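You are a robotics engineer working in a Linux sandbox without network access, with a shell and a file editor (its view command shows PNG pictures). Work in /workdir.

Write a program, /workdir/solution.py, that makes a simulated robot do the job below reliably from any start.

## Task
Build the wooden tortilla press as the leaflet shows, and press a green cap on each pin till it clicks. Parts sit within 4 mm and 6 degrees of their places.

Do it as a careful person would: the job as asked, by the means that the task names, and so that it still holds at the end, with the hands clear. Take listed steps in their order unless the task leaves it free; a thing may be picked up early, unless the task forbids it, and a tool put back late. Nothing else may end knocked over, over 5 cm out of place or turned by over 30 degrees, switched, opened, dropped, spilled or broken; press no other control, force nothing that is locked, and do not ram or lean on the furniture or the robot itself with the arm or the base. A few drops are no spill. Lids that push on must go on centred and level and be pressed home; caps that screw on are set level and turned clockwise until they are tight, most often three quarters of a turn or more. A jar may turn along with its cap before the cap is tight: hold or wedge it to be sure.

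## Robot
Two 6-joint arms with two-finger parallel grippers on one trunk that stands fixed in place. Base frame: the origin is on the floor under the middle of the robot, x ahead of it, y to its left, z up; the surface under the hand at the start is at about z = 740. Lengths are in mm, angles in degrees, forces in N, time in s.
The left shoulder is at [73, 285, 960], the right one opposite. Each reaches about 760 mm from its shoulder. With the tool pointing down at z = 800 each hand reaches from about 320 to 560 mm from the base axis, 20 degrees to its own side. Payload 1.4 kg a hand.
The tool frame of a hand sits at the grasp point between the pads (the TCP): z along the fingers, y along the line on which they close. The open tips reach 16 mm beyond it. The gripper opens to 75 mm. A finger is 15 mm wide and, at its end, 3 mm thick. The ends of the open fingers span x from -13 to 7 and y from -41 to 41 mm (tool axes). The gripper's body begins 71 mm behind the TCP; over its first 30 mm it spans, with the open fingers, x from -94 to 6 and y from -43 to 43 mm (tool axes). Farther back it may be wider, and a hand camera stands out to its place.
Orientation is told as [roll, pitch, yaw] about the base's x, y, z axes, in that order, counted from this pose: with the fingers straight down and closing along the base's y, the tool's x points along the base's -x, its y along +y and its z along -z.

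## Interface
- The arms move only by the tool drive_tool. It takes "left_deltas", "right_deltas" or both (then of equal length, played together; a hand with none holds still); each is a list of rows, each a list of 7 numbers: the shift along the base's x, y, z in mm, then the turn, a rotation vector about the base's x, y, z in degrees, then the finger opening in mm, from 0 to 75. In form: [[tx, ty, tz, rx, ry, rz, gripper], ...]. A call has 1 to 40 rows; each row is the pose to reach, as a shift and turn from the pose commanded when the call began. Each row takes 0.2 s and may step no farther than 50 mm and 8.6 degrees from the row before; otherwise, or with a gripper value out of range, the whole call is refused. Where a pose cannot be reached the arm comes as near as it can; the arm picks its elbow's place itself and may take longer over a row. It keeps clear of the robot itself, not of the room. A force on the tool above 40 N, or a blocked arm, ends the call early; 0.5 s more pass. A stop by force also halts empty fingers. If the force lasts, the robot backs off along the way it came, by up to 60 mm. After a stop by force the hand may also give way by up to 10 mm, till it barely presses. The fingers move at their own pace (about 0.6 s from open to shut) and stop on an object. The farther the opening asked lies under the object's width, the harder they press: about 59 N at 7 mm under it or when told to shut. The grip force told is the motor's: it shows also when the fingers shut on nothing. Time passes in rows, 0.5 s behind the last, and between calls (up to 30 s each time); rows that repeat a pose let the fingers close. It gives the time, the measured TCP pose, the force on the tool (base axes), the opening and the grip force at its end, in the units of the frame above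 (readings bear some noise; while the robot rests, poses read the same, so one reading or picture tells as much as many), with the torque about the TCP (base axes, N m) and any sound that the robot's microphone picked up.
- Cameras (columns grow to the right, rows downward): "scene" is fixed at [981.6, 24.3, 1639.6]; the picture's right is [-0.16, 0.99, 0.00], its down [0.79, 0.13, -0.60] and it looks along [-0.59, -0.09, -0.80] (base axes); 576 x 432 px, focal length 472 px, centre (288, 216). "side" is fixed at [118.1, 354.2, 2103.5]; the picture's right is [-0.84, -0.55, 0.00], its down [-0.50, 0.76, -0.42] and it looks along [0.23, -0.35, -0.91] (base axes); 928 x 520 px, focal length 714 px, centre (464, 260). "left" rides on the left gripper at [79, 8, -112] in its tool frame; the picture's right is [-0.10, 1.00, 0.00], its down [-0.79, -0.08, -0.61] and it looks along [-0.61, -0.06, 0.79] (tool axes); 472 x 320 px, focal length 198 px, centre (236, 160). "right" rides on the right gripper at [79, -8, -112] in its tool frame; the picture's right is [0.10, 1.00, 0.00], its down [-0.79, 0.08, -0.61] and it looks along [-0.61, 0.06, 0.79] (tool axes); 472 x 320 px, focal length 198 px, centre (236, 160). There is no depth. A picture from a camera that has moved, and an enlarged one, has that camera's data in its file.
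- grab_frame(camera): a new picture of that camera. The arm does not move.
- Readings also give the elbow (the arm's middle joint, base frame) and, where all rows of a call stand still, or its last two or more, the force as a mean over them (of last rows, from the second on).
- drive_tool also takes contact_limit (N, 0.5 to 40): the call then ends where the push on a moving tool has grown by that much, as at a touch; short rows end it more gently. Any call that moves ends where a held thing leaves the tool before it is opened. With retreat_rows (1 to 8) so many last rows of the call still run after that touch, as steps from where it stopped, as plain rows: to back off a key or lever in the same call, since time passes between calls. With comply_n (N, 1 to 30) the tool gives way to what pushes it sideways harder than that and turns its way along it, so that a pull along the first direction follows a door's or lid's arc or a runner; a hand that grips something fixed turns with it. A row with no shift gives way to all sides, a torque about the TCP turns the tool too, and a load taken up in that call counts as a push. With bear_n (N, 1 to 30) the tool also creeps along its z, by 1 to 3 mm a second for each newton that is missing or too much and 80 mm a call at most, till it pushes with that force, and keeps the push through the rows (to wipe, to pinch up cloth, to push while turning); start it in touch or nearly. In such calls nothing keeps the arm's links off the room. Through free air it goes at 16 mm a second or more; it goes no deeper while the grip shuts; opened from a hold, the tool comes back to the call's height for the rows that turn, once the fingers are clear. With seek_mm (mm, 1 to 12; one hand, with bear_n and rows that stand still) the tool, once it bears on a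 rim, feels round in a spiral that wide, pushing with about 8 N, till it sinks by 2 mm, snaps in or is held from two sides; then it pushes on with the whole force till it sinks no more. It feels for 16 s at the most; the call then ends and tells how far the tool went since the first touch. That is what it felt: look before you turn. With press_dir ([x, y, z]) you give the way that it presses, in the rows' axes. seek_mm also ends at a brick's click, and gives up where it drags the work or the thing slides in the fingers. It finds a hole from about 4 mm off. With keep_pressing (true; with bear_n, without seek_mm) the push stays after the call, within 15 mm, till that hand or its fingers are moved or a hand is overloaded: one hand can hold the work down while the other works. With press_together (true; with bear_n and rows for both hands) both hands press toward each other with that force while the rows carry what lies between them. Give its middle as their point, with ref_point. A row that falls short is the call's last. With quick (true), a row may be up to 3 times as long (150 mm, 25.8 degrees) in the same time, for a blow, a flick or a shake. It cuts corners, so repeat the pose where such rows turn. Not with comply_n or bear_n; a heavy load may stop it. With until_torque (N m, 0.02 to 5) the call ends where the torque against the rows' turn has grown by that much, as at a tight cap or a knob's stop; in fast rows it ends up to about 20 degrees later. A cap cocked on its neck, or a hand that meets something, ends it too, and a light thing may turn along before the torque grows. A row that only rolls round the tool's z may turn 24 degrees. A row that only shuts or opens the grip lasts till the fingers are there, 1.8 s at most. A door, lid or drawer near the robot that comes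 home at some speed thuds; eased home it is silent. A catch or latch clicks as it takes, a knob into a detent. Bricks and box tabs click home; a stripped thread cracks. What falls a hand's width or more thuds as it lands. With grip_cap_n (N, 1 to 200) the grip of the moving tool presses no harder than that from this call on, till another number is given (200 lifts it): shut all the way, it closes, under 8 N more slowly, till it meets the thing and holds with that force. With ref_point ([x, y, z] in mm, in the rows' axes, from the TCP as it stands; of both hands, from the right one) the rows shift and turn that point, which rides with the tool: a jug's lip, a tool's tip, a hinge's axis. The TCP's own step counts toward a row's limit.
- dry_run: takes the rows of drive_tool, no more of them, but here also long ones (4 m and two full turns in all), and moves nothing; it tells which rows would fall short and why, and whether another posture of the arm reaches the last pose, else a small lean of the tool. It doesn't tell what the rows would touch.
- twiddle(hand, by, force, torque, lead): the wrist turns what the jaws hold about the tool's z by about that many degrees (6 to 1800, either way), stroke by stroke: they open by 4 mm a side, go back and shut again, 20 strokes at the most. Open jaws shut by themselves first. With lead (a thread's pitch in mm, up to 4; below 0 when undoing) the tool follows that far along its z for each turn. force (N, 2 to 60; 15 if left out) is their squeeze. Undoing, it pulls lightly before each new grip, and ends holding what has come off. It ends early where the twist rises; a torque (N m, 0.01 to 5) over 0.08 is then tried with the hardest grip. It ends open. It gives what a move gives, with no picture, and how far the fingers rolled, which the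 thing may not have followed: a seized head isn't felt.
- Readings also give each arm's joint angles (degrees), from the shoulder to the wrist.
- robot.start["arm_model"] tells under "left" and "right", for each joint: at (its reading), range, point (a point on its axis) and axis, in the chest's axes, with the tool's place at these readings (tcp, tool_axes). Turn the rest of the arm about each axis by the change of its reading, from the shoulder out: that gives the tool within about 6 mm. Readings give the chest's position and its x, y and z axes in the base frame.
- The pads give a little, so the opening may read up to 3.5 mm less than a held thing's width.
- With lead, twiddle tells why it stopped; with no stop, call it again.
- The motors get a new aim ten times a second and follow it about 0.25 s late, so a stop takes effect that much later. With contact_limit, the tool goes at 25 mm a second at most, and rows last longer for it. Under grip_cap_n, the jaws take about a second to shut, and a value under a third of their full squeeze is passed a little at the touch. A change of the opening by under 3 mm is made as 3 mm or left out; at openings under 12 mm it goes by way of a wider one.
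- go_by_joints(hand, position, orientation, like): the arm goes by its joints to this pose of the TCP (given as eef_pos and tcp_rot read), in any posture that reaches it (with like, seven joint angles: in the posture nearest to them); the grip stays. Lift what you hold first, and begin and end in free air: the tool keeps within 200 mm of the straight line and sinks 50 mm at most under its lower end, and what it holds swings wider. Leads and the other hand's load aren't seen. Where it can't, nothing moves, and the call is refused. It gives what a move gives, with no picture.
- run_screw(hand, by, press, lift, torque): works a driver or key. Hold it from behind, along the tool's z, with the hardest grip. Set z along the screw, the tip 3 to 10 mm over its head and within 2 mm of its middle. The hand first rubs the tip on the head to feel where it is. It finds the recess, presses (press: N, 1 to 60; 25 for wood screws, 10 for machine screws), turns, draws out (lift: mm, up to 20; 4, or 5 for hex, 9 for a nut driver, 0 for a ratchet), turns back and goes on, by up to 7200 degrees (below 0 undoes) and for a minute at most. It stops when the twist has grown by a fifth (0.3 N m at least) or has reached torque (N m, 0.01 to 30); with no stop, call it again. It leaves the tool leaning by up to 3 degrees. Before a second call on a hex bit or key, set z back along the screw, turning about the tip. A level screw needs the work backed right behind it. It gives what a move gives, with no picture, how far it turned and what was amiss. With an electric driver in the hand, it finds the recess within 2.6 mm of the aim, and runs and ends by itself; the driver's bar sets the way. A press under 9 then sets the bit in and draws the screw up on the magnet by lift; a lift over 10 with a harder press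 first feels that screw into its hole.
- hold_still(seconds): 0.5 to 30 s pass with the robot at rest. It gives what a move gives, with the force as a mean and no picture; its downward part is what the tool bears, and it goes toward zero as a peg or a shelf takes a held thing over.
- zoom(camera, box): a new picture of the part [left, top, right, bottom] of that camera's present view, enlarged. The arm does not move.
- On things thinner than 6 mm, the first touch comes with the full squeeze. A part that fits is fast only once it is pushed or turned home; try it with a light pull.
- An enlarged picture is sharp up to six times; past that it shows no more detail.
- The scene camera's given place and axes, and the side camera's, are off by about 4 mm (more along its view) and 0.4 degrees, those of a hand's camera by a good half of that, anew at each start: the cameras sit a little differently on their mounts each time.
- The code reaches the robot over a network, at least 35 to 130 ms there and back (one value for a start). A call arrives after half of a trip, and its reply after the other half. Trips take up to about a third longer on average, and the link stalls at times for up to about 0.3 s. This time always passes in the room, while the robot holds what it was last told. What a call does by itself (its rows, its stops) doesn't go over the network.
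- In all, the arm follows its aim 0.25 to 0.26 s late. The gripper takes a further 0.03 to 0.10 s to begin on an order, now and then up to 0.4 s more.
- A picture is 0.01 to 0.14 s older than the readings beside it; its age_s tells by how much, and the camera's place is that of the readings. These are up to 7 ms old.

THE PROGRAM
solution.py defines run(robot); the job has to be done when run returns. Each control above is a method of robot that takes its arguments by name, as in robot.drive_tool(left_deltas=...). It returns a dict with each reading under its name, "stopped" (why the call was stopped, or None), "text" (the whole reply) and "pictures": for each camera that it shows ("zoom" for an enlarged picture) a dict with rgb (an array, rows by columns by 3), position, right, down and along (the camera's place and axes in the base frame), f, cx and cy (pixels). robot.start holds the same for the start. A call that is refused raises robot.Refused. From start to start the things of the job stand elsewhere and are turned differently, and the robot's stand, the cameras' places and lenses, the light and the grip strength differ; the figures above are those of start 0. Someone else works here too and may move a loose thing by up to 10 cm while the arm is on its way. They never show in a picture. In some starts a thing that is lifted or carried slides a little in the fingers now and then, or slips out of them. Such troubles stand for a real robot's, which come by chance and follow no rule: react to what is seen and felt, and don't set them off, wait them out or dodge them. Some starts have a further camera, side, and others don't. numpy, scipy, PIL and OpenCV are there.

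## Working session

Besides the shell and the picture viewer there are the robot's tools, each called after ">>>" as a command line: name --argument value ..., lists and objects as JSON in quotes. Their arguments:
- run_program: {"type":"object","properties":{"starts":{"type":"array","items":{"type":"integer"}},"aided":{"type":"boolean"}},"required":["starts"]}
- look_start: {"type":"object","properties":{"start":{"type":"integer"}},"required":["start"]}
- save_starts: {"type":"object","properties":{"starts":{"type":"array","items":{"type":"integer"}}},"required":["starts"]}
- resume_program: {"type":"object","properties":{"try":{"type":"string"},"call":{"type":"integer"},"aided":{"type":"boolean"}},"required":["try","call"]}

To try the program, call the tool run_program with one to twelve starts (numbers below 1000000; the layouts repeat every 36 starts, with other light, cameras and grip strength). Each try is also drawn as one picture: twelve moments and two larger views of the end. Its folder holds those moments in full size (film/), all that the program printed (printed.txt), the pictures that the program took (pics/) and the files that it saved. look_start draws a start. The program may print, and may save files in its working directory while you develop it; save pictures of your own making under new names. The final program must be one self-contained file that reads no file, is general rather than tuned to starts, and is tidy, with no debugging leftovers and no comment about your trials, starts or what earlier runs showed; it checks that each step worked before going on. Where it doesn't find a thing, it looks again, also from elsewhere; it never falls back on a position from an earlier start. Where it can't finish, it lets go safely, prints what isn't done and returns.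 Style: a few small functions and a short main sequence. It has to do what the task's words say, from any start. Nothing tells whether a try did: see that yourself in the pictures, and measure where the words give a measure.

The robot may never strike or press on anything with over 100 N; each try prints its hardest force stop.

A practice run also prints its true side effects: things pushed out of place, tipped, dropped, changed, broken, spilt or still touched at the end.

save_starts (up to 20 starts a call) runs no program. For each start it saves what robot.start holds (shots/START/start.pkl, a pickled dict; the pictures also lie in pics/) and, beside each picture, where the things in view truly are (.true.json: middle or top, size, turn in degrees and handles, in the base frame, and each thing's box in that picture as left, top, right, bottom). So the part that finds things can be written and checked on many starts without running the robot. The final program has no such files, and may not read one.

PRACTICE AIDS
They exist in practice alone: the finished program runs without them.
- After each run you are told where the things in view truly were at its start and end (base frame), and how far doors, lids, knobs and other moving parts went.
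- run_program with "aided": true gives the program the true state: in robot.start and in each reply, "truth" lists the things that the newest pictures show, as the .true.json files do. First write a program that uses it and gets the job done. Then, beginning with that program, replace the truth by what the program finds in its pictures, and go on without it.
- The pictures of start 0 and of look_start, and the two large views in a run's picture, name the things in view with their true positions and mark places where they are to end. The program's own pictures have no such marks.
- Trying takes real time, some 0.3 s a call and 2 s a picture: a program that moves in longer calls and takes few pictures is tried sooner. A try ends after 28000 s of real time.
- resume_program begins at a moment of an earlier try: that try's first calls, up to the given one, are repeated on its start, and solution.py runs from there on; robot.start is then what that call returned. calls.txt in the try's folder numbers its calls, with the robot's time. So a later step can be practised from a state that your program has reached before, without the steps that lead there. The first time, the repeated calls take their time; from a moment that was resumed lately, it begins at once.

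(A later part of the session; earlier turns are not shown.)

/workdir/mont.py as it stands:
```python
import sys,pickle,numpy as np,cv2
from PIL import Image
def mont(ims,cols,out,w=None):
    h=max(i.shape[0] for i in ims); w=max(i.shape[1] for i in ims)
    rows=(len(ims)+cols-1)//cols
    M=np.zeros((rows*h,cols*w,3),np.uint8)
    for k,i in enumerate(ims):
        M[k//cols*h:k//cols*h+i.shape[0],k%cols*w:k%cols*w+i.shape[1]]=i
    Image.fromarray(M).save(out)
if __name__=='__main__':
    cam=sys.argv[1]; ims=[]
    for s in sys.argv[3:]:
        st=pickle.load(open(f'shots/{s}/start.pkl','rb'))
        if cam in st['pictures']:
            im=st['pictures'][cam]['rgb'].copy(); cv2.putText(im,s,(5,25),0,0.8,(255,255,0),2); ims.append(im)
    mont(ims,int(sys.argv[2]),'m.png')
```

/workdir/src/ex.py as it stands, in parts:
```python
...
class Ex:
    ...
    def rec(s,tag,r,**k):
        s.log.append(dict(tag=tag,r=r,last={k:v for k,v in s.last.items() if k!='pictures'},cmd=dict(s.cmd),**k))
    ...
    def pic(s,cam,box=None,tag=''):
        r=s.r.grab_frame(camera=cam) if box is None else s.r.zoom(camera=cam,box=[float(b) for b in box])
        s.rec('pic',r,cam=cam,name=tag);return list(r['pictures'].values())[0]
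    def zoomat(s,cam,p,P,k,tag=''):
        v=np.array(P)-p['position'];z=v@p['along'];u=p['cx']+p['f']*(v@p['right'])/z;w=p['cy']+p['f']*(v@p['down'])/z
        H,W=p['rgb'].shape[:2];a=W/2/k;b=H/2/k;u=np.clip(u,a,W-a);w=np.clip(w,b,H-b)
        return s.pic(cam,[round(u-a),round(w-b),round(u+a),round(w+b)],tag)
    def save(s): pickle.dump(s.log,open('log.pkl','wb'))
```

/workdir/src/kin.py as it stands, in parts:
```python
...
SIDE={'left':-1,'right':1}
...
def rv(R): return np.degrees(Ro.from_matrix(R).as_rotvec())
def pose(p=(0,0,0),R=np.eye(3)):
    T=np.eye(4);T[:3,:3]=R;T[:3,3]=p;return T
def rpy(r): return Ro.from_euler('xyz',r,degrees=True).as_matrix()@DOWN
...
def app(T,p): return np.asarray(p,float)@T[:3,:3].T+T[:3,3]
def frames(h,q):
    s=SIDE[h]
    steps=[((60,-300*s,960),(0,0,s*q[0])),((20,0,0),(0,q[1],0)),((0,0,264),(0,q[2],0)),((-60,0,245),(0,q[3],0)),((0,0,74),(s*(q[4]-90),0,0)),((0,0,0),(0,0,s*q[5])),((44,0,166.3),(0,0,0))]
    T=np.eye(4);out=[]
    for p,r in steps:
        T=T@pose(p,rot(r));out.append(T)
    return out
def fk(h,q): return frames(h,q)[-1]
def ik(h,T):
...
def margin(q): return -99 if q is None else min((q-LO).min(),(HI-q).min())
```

```bash
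cd /workdir; cat > grip.py <<'EOF'
import sys,pickle,cv2,numpy as np
sys.path.insert(0,'src')
from kin import *
from mont import mont
L=pickle.load(open('runs/005_start0/log.pkl','rb'))
pics=[l for l in L if l['tag']=='pic']
def proj(p,P):
    v=np.array(P,float)-p['position'];z=v@p['along'];return np.stack([p['cx']+p['f']*(v@p['right'])/z,p['cy']+p['f']*(v@p['down'])/z],-1)
ims=[]
for i in [0,1,10,11,25,26]:
    l=pics[i];p=list(l['r']['pictures'].values())[0];im=(255*(p['rgb']/255.)**0.6).astype(np.uint8).copy()
    T=pose(l['last']['left_eef_pos'],rpy(l['last']['left_tcp_rot']))
    for a in range(-100,101,20):
        for z in range(-260,21,20):
            u=proj(p,app(T,(0,a,z) if i<15 else (a,0,z)));cv2.circle(im,tuple(int(round(x)) for x in u),2,(255,0,0) if a==0 or z==0 else (0,255,255) if z%100==0 else (255,255,0),-1)
    ims.append(im)
mont(ims,2,'m.png')
EOF
python3 grip.py
```

```text
(no output)
```

View /workdir/m.png

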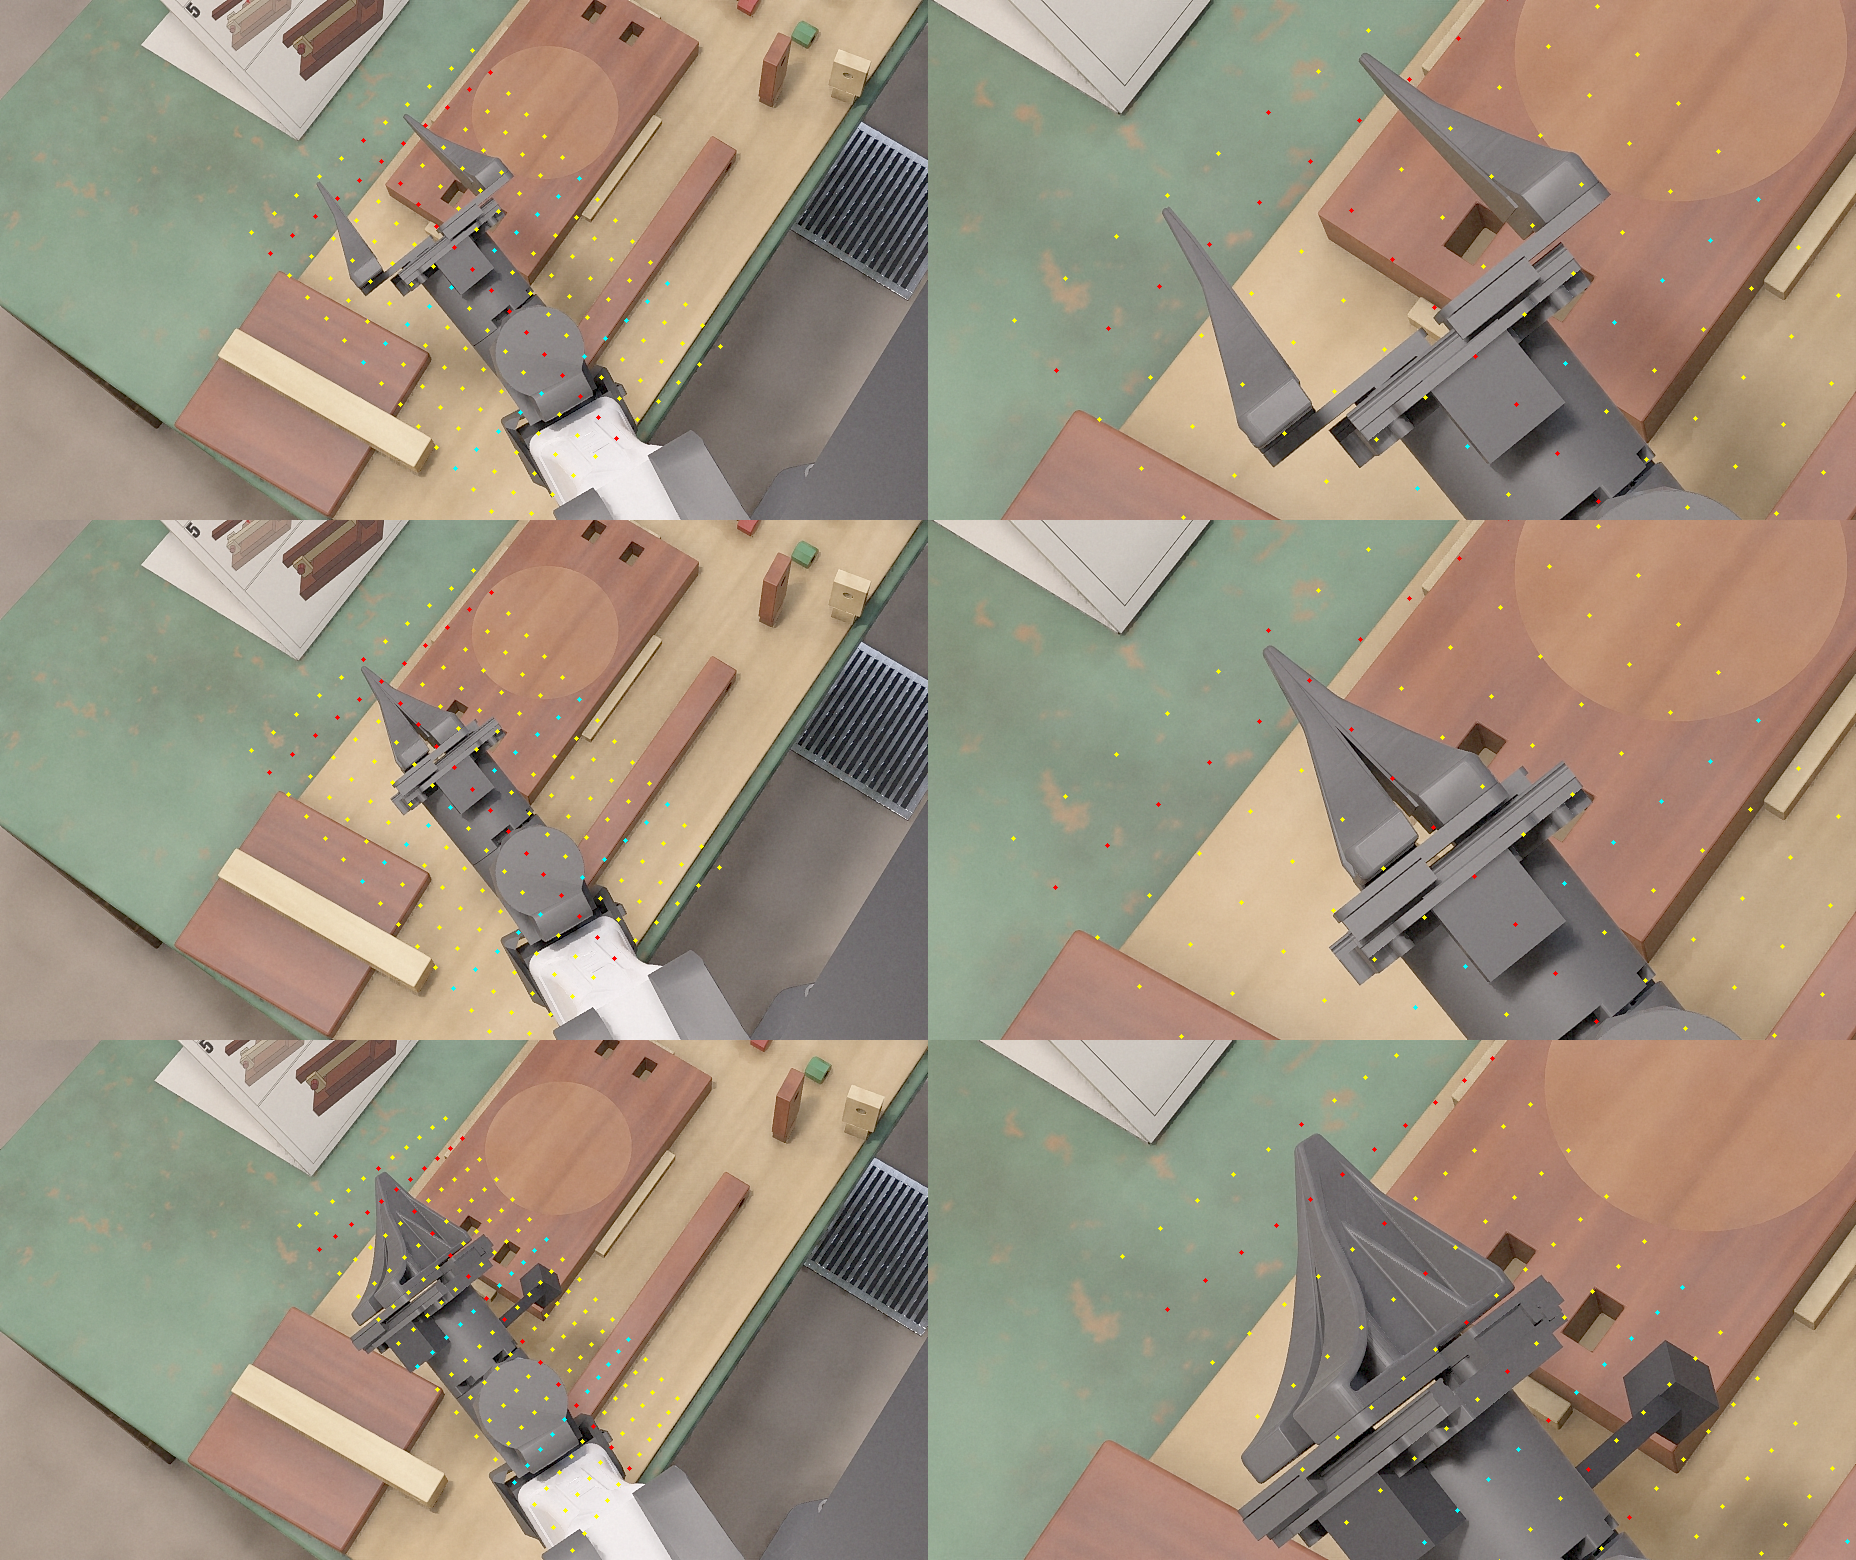

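```bash
cd /workdir; cat >> src/kin.py <<'EOF'
def jac(h,q):
    F=frames(h,q);s=SIDE[h];p=F[-1][:3,3]
    ax=[F[0][:3,2]*s,F[1][:3,1],F[2][:3,1],F[3][:3,1],F[4][:3,0]*s,F[5][:3,2]*s]
    return np.array([np.r_[np.cross(a,p-F[i][:3,3]),a] for i,a in enumerate(ax)]).T
def qfine(h,r):
    q0=np.delete(np.array(r[h+'_joint angles']),2);T=pose(r[h+'_eef_pos'],rpy(r[h+'_tcp_rot']));C=pose(np.array(r['chest position'])-(0,0,960),np.array(r['chest axes']).T)
    F=frames(h,q0);J=jac(h,q0);k=np.pi/180
    A=np.vstack([np.eye(6)/0.03,J[:3]*k/0.07,J[3:]/0.03])
    b=np.r_[np.zeros(6),(T[:3,3]-F[-1][:3,3])/0.07,rv(T[:3,:3]@F[-1][:3,:3].T)/0.03]
    return q0+np.linalg.lstsq(A,b,rcond=None)[0]
EOF
cat > an1.py <<'EOF'
import sys,pickle,cv2,numpy as np
sys.path.insert(0,'src')
from kin import *
np.set_printoptions(precision=2,suppress=True,linewidth=170)
L=pickle.load(open('runs/005_start0/log.pkl','rb'))
mv=[l for l in L if l['tag']=='move'][-72:]
rows=[];
C0=mv[0]['cmd']['left']
for l in mv:
    r=l['r'];q=qfine('left',r);J=jac('left',q)
    tau=J[:3].T@np.array(r['left_force'])/1000+J[3:].T@np.array(r['left_moment'])
    M=pose(r['left_eef_pos'],rpy(r['left_tcp_rot']))
    if not rows: R0=M[:3,:3]
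    qc=ik('left',pose(l['cmd']['left'][:3,3],R0))
    rows.append(np.r_[qc-q,tau,q])
D=np.array(rows)
for j in range(6):
    A=np.c_[D[:,j],np.ones(len(D))];x=np.linalg.lstsq(A,D[:,6+j],rcond=None)[0]
    print(j,'Nm/deg',x,'Nm/rad',x[0]*57.3,'res',np.std(A@x-D[:,6+j]),'e range',D[:,j].min(),D[:,j].max(),'tau',D[:,6+j].min(),D[:,6+j].max())
print(D[:30])
for l in L:
    if l['tag']=='move' and ('short' in l['r']['text'] or 'reach' in l['r']['text']): print([x for x in l['r']['text'].split('\n') if not x.startswith(('left_','right_','chest'))])
EOF
python3 an1.py
```

```text
0 Nm/deg [-0.78 -0.27] Nm/rad -44.97465336577734 res 0.3281383292361729 e range -0.4716541709451789 0.2618364885420448 tau -0.8928245012273458 0.6745782454774885
1 Nm/deg [0.63 0.56] Nm/rad 36.1227582037203 res 0.6505704936202512 e range -1.9658719026519975 0.5087462344990072 tau -1.117072563947392 1.7054483537513727
2 Nm/deg [-1.81  3.37] Nm/rad -103.88950747975494 res 0.503532802071113 e range 0.39835811012882516 2.8595862523886098 tau -2.0062075712473506 2.872065743890642
3 Nm/deg [1.72 3.12] Nm/rad 98.80073781908034 res 0.522741876390926 e range -2.4701325568084727 -0.8914480969569496 tau -1.531715593330817 2.072605851235012
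4 Nm/deg [0.45 0.05] Nm/rad 25.719558290848013 res 0.09827946860665521 e range -0.26634183477014517 0.061697565219617445 tau -0.23966646201612402 0.24707871713397733
5 Nm/deg [-0.12  0.06] Nm/rad -6.6110797969478945 res 0.07291649176454157 e range 0.05736120863039318 1.0674694604624584 tau -0.18362951269225797 0.19197987090115345
[[  0.03   0.36   0.73  -1.03   0.03   0.07  -0.25   1.22   2.7    1.99  -0.06   0.19  30.85  37.36  72.71  52.15 100.1  -20.56]
 [  0.     0.44   0.8   -1.04   0.01   0.06  -0.49   0.8    2.37   1.93   0.01   0.15  30.81  37.49  72.29  52.28 100.1  -20.62]
 [ -0.08   0.45   0.66  -0.94  -0.01   0.1   -0.76   1.24   2.69   1.99   0.09   0.14  30.83  37.69  72.08  52.3  100.11 -20.72]
 [ -0.08   0.44   0.59  -0.89  -0.03   0.12  -0.52   0.82   2.53   2.07   0.05   0.14  30.77  37.91  71.8   52.39 100.1  -20.8 ]
 [ -0.19   0.4    0.94  -1.08  -0.07   0.08  -0.75   0.65   2.28   1.93   0.12   0.16  30.81  38.17  71.09  52.71 100.12 -20.82]
 [ -0.19   0.51   0.77  -1.08  -0.09   0.1   -0.65   1.24   2.64   1.97   0.1    0.14  30.75  38.28  70.9   52.83 100.12 -20.9 ]
 [ -0.16   0.29   1.14  -1.2   -0.08   0.15  -0.1    0.82   1.96   1.51  -0.07   0.17  30.78  38.28  70.9   52.82 100.13 -20.89]
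 [ -0.13   0.09   1.49  -1.31  -0.03   0.23  -0.45   0.33   1.08   0.89   0.1    0.06  30.81  38.26  70.9   52.8  100.1  -20.91]
 [ -0.09  -0.13   1.84  -1.43  -0.01   0.28  -0.21   0.02   0.49   0.49   0.05   0.03  30.84  38.27  70.89  52.8  100.1  -20.9 ]
 [ -0.03  -0.34   2.18  -1.56   0.01   0.34  -0.62  -1.04  -1.05  -0.48   0.25  -0.07  30.85  38.27  70.91  52.8  100.1  -20.89]
 [  0.01  -0.58   2.49  -1.71  -0.     0.4   -0.43  -1.02  -1.22  -0.66   0.16  -0.09  30.87  38.3   70.94  52.83 100.13 -20.89]
 [  0.07  -0.8    2.86  -1.89   0.02   0.45   0.07  -0.97  -1.55  -1.02  -0.02  -0.07  30.88  38.3   70.92  52.88 100.13 -20.88]
 [  0.13  -1.01   2.84  -2.01   0.06   0.55  -0.23  -0.73  -1.16  -0.76   0.08  -0.08  30.87  38.31  71.28  52.88 100.11 -20.91]
 [  0.15  -1.22   2.66  -2.15   0.03   0.56  -0.21  -0.97  -1.46  -0.93   0.1   -0.08  30.92  38.31  71.8   52.9  100.16 -20.86]
 [  0.16  -1.39   2.41  -2.2   -0.01   0.57  -0.63  -0.36  -1.13  -0.91   0.21  -0.17  30.98  38.27  72.39  52.83 100.22 -20.81]
 [  0.22  -1.59   2.74  -2.32   0.01   0.63   0.31  -0.78  -1.74  -1.3   -0.11  -0.1   30.98  38.27  72.4   52.83 100.22 -20.81]
 [  0.21  -1.77   2.67  -2.34   0.05   0.7   -0.13  -1.12  -1.97  -1.32   0.12  -0.18  31.06  38.24  72.8   52.73 100.2  -20.81]
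 [  0.26  -1.97   2.5   -2.32   0.04   0.79   0.25  -0.8   -2.01  -1.53  -0.06  -0.11  31.08  38.23  73.3   52.6  100.23 -20.83]
 [  0.19  -1.76   2.18  -2.2    0.02   0.72   0.03  -0.09  -1.29  -1.23  -0.06  -0.12  31.08  38.23  73.29  52.59 100.23 -20.83]
 [  0.12  -1.56   1.83  -2.08   0.     0.65  -0.2   -0.19  -0.61  -0.49   0.03  -0.1   31.09  38.24  73.31  52.6  100.23 -20.82]
 [  0.05  -1.37   1.49  -1.96  -0.02   0.58  -0.03   0.02  -0.17  -0.17  -0.02  -0.01  31.09  38.25  73.31  52.59 100.23 -20.82]
 [ -0.01  -1.16   1.16  -1.83  -0.04   0.52  -0.24   0.66   0.85   0.49  -0.     0.01  31.08  38.25  73.3   52.58 100.23 -20.83]
 [ -0.06  -0.95   0.81  -1.71  -0.05   0.51  -0.19   1.12   1.48   0.87  -0.08   0.07  31.07  38.25  73.31  52.58 100.22 -20.88]
 [ -0.12  -0.76   0.7   -1.5   -0.07   0.44  -0.26   1.38   1.9    1.1   -0.09   0.08  31.07  38.27  73.08  52.49 100.22 -20.87]
 [ -0.16  -0.87   1.1   -1.66  -0.08   0.37  -0.16   0.78   1.22   0.8   -0.02   0.08  30.99  38.25  72.9   52.55 100.2  -20.91]
 [ -0.18  -0.98   1.26  -1.77  -0.11   0.25  -0.11   0.54   0.68   0.38  -0.06   0.05  30.91  38.22  72.96  52.55 100.19 -20.89]
 [ -0.29  -1.11   1.48  -1.86  -0.19   0.15   0.     0.45   0.23  -0.01  -0.04   0.04  30.91  38.22  72.96  52.54 100.24 -20.89]
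 [ -0.34  -1.23   1.7   -1.97  -0.21   0.07  -0.64  -0.45  -0.63  -0.35   0.21  -0.03  30.85  38.21  72.95  52.55 100.23 -20.92]
 [ -0.38  -1.35   1.93  -2.06  -0.24   0.1    0.3   -0.55  -1.36  -1.04  -0.1   -0.03  30.78  38.2   72.93  52.53 100.22 -21.06]
 [ -0.47  -1.47   2.15  -2.17  -0.27   0.06   0.56  -0.21  -1.04  -0.91  -0.24   0.01  30.76  38.19  72.93  52.54 100.22 -21.12]]
['time: 14.1', 'left hand out of reach, approached as far as the arm can: row 8 (row 8: joint 4 at its end (1 is at the shoulder); short by 2.0 mm and 6.0 degrees)', "left joints allow a turn about the tool's z of: [100.0, 0.0]"]
```

```bash
cd /workdir; cat > rect.py <<'EOF'
import sys,pickle,cv2,numpy as np
sys.path.insert(0,'src')
from kin import *
from mont import mont
def proj(p,P):
    v=np.array(P,float)-p['position'];z=v@p['along'];return np.stack([p['cx']+p['f']*(v@p['right'])/z,p['cy']+p['f']*(v@p['down'])/z],-1)
def rect(p,O,U,V,ur,vr,s,grid=10,gam=0.7):
    u=np.arange(ur[0],ur[1],1/s);v=np.arange(vr[0],vr[1],1/s)
    P=np.array(O,float)+u[None,:,None]*np.array(U)+v[:,None,None]*np.array(V)
    m=(proj(p,P)-0.5).astype(np.float32)
    im=cv2.remap(p['rgb'],m[...,0],m[...,1],cv2.INTER_CUBIC);im=(255*(im/255.)**gam).astype(np.uint8)
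    for a in np.arange(np.ceil(ur[0]/grid)*grid,ur[1],grid):
        for b in np.arange(np.ceil(vr[0]/grid)*grid,vr[1],grid):
            cv2.circle(im,(int(round((a-ur[0])*s)),int(round((b-vr[0])*s))),1,(0,255,255),-1)
        cv2.putText(im,str(int(a)),(int((a-ur[0])*s)-8,10),0,0.35,(255,255,0),1)
    for b in np.arange(np.ceil(vr[0]/grid)*grid,vr[1],grid): cv2.putText(im,str(int(b)),(0,int((b-vr[0])*s)+4),0,0.35,(255,255,0),1)
    return im
def pics(run):
    L=pickle.load(open(f'runs/{run}/log.pkl','rb'))
    out=[]
    for l in L:
        if l['tag']=='pic':
            p=list(l['r']['pictures'].values())[0];p['last']=l['last'];p['cam']=l['cam'];p['name']=l['name'];out.append(p)
    return out
if __name__=='__main__':
    P=pics('004_start0')
    ims=[rect(P[1],(542,-95,780),(0,1,0),(1,0,0),(-160,-60),(-50,50),8),
     rect(P[3],(542,-95,780),(0,1,0),(1,0,0),(60,160),(-50,50),8),
     rect(P[5],(618,-265,752),(0,1,0),(0,0,-1),(-50,50),(-110,10),7),
     rect(P[9],(485,-305,762),(0,1,0),(1,0,0),(-90,20),(-60,60),7)]
    mont(ims,2,'m.png')
EOF
python3 rect.py
```

```text
(no output)
```

View /workdir/m.png

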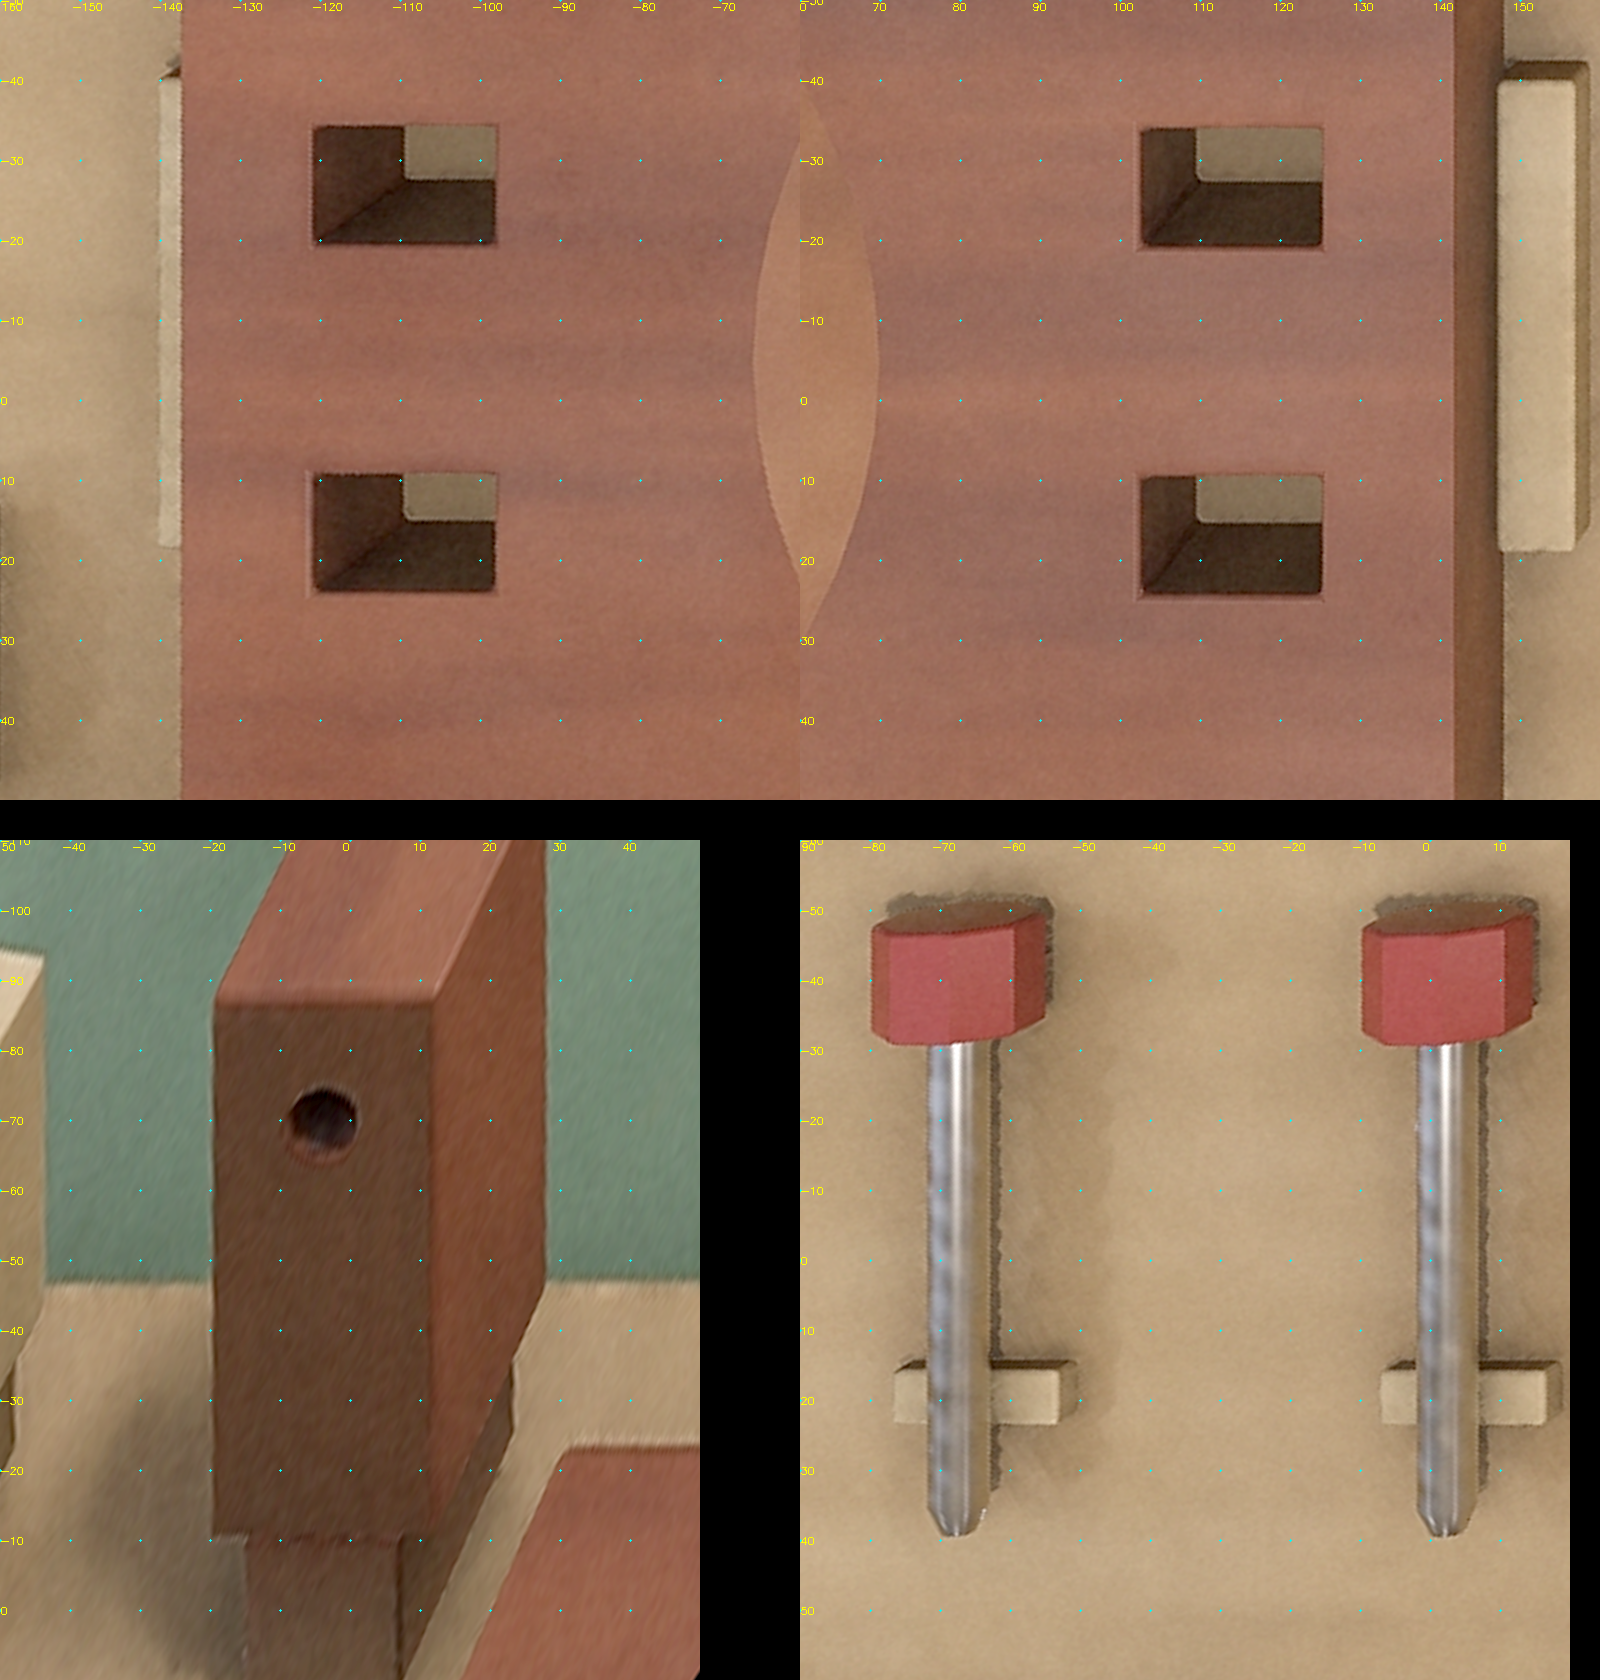

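```bash
cd /workdir; cat >> src/ex.py <<'EOF'
    def jpath(s,h,qs,grip=None,hold=0,**kw):
        if grip is not None: s.grip[h]=grip
        C=s.cmd[h];rows=[]
        for q in qs:
            T=fk(h,q);rows.append([*map(float,T[:3,3]-C[:3,3]),*map(float,rv(T[:3,:3]@C[:3,:3].T)),s.grip[h]])
        rows+=[rows[-1]]*hold
        r=s.r.drive_tool(**{h+'_deltas':rows},**kw);s.last=r;s.cmd[h]=T;s.rec('move',r,h=h,qc=np.array(qs[-1]))
        x=[l for l in r['text'].split('\n') if not l.startswith(('left_','right_','chest','time')) and 'joints allow' not in l]
        if x or r['stopped']: print('  !',x,r['stopped'])
        return r
    def jmove(s,h,q,grip=None,step=35,astep=7,hold=0,**kw):
        q0=ik(h,s.cmd[h]);n=1
        while True:
            qs=[q0+(q-q0)*i/n for i in range(n+1)];F=[fk(h,x) for x in qs]
            if all(np.linalg.norm(a[:3,3]-b[:3,3])<step and np.linalg.norm(rv(a[:3,:3]@b[:3,:3].T))<astep for a,b in zip(F,F[1:])): break
            n+=1
        qs=qs[1:]
        while qs:
            r=s.jpath(h,qs[:35],grip,hold if len(qs)<=35 else 0,**kw);qs=qs[35:]
        return r
def bedof(robot):
    return np.array([t['centre'] for t in robot.start['truth'] if t['name']=='press bed'][0])
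EOF
cat > t3.py <<'EOF'
def run(robot):
    e=Ex(robot);B=bedof(robot);rng=np.random.default_rng(1)
    park={h:np.array([-25,-10,100,70,90,0.]) for h in SIDE}
    try:
        for h in SIDE: e.jmove(h,park[h])
        for cam in ('scene','side'):
            if cam in robot.start['pictures']:
                p=e.pic(cam)
                for d in [(-60,-280),(-60,0),(-60,280)]: e.zoomat(cam,p,B+(*d,0),2.6)
        for h in SIDE:
            k=0;q=park[h]
            while k<26:
                tgt=B+(rng.uniform(-60,60),rng.uniform(-150,150),14)
                R=rpy((rng.uniform(-30,30),rng.uniform(-50,5),rng.uniform(-90,90)))
                d=R@np.array([-np.sin(np.radians(20)),0,np.cos(np.radians(20))])
                c=tgt-d*rng.uniform(260,400);T=pose(c-R@(79,0,-112),R)
                qn=ik(h,T)
                if margin(qn)<6 or qn[2]<25 or T[0,3]>B[0]+60 or T[0,3]<250: continue
                F=[fk(h,q+(qn-q)*t) for t in np.linspace(0,1,12)]
                if min(app(f,[(0,0,16),(95,0,-112),(-94,50,-71),(-94,-50,-71)])[:,2].min() for f in F)<890: continue
                if max(app(f,[(0,0,16),(95,0,-112),(-94,50,-71),(-94,-50,-71)])[:,0].max() for f in F)>B[0]+130: continue
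                q=qn;k+=1
                e.jmove(h,q,hold=2,grip=75 if k%2 else 0);print(h,np.round(q,1),np.round(q-qfine(h,e.last),2))
                e.pic(h);e.pic(h,[118,0,354,160])
            e.jmove(h,np.r_[q[0],park[h][1:]]);e.jmove(h,park[h])
    finally: e.save()
EOF
cat src/kin.py src/ex.py t3.py > solution.py
```

```text
(no output)
```

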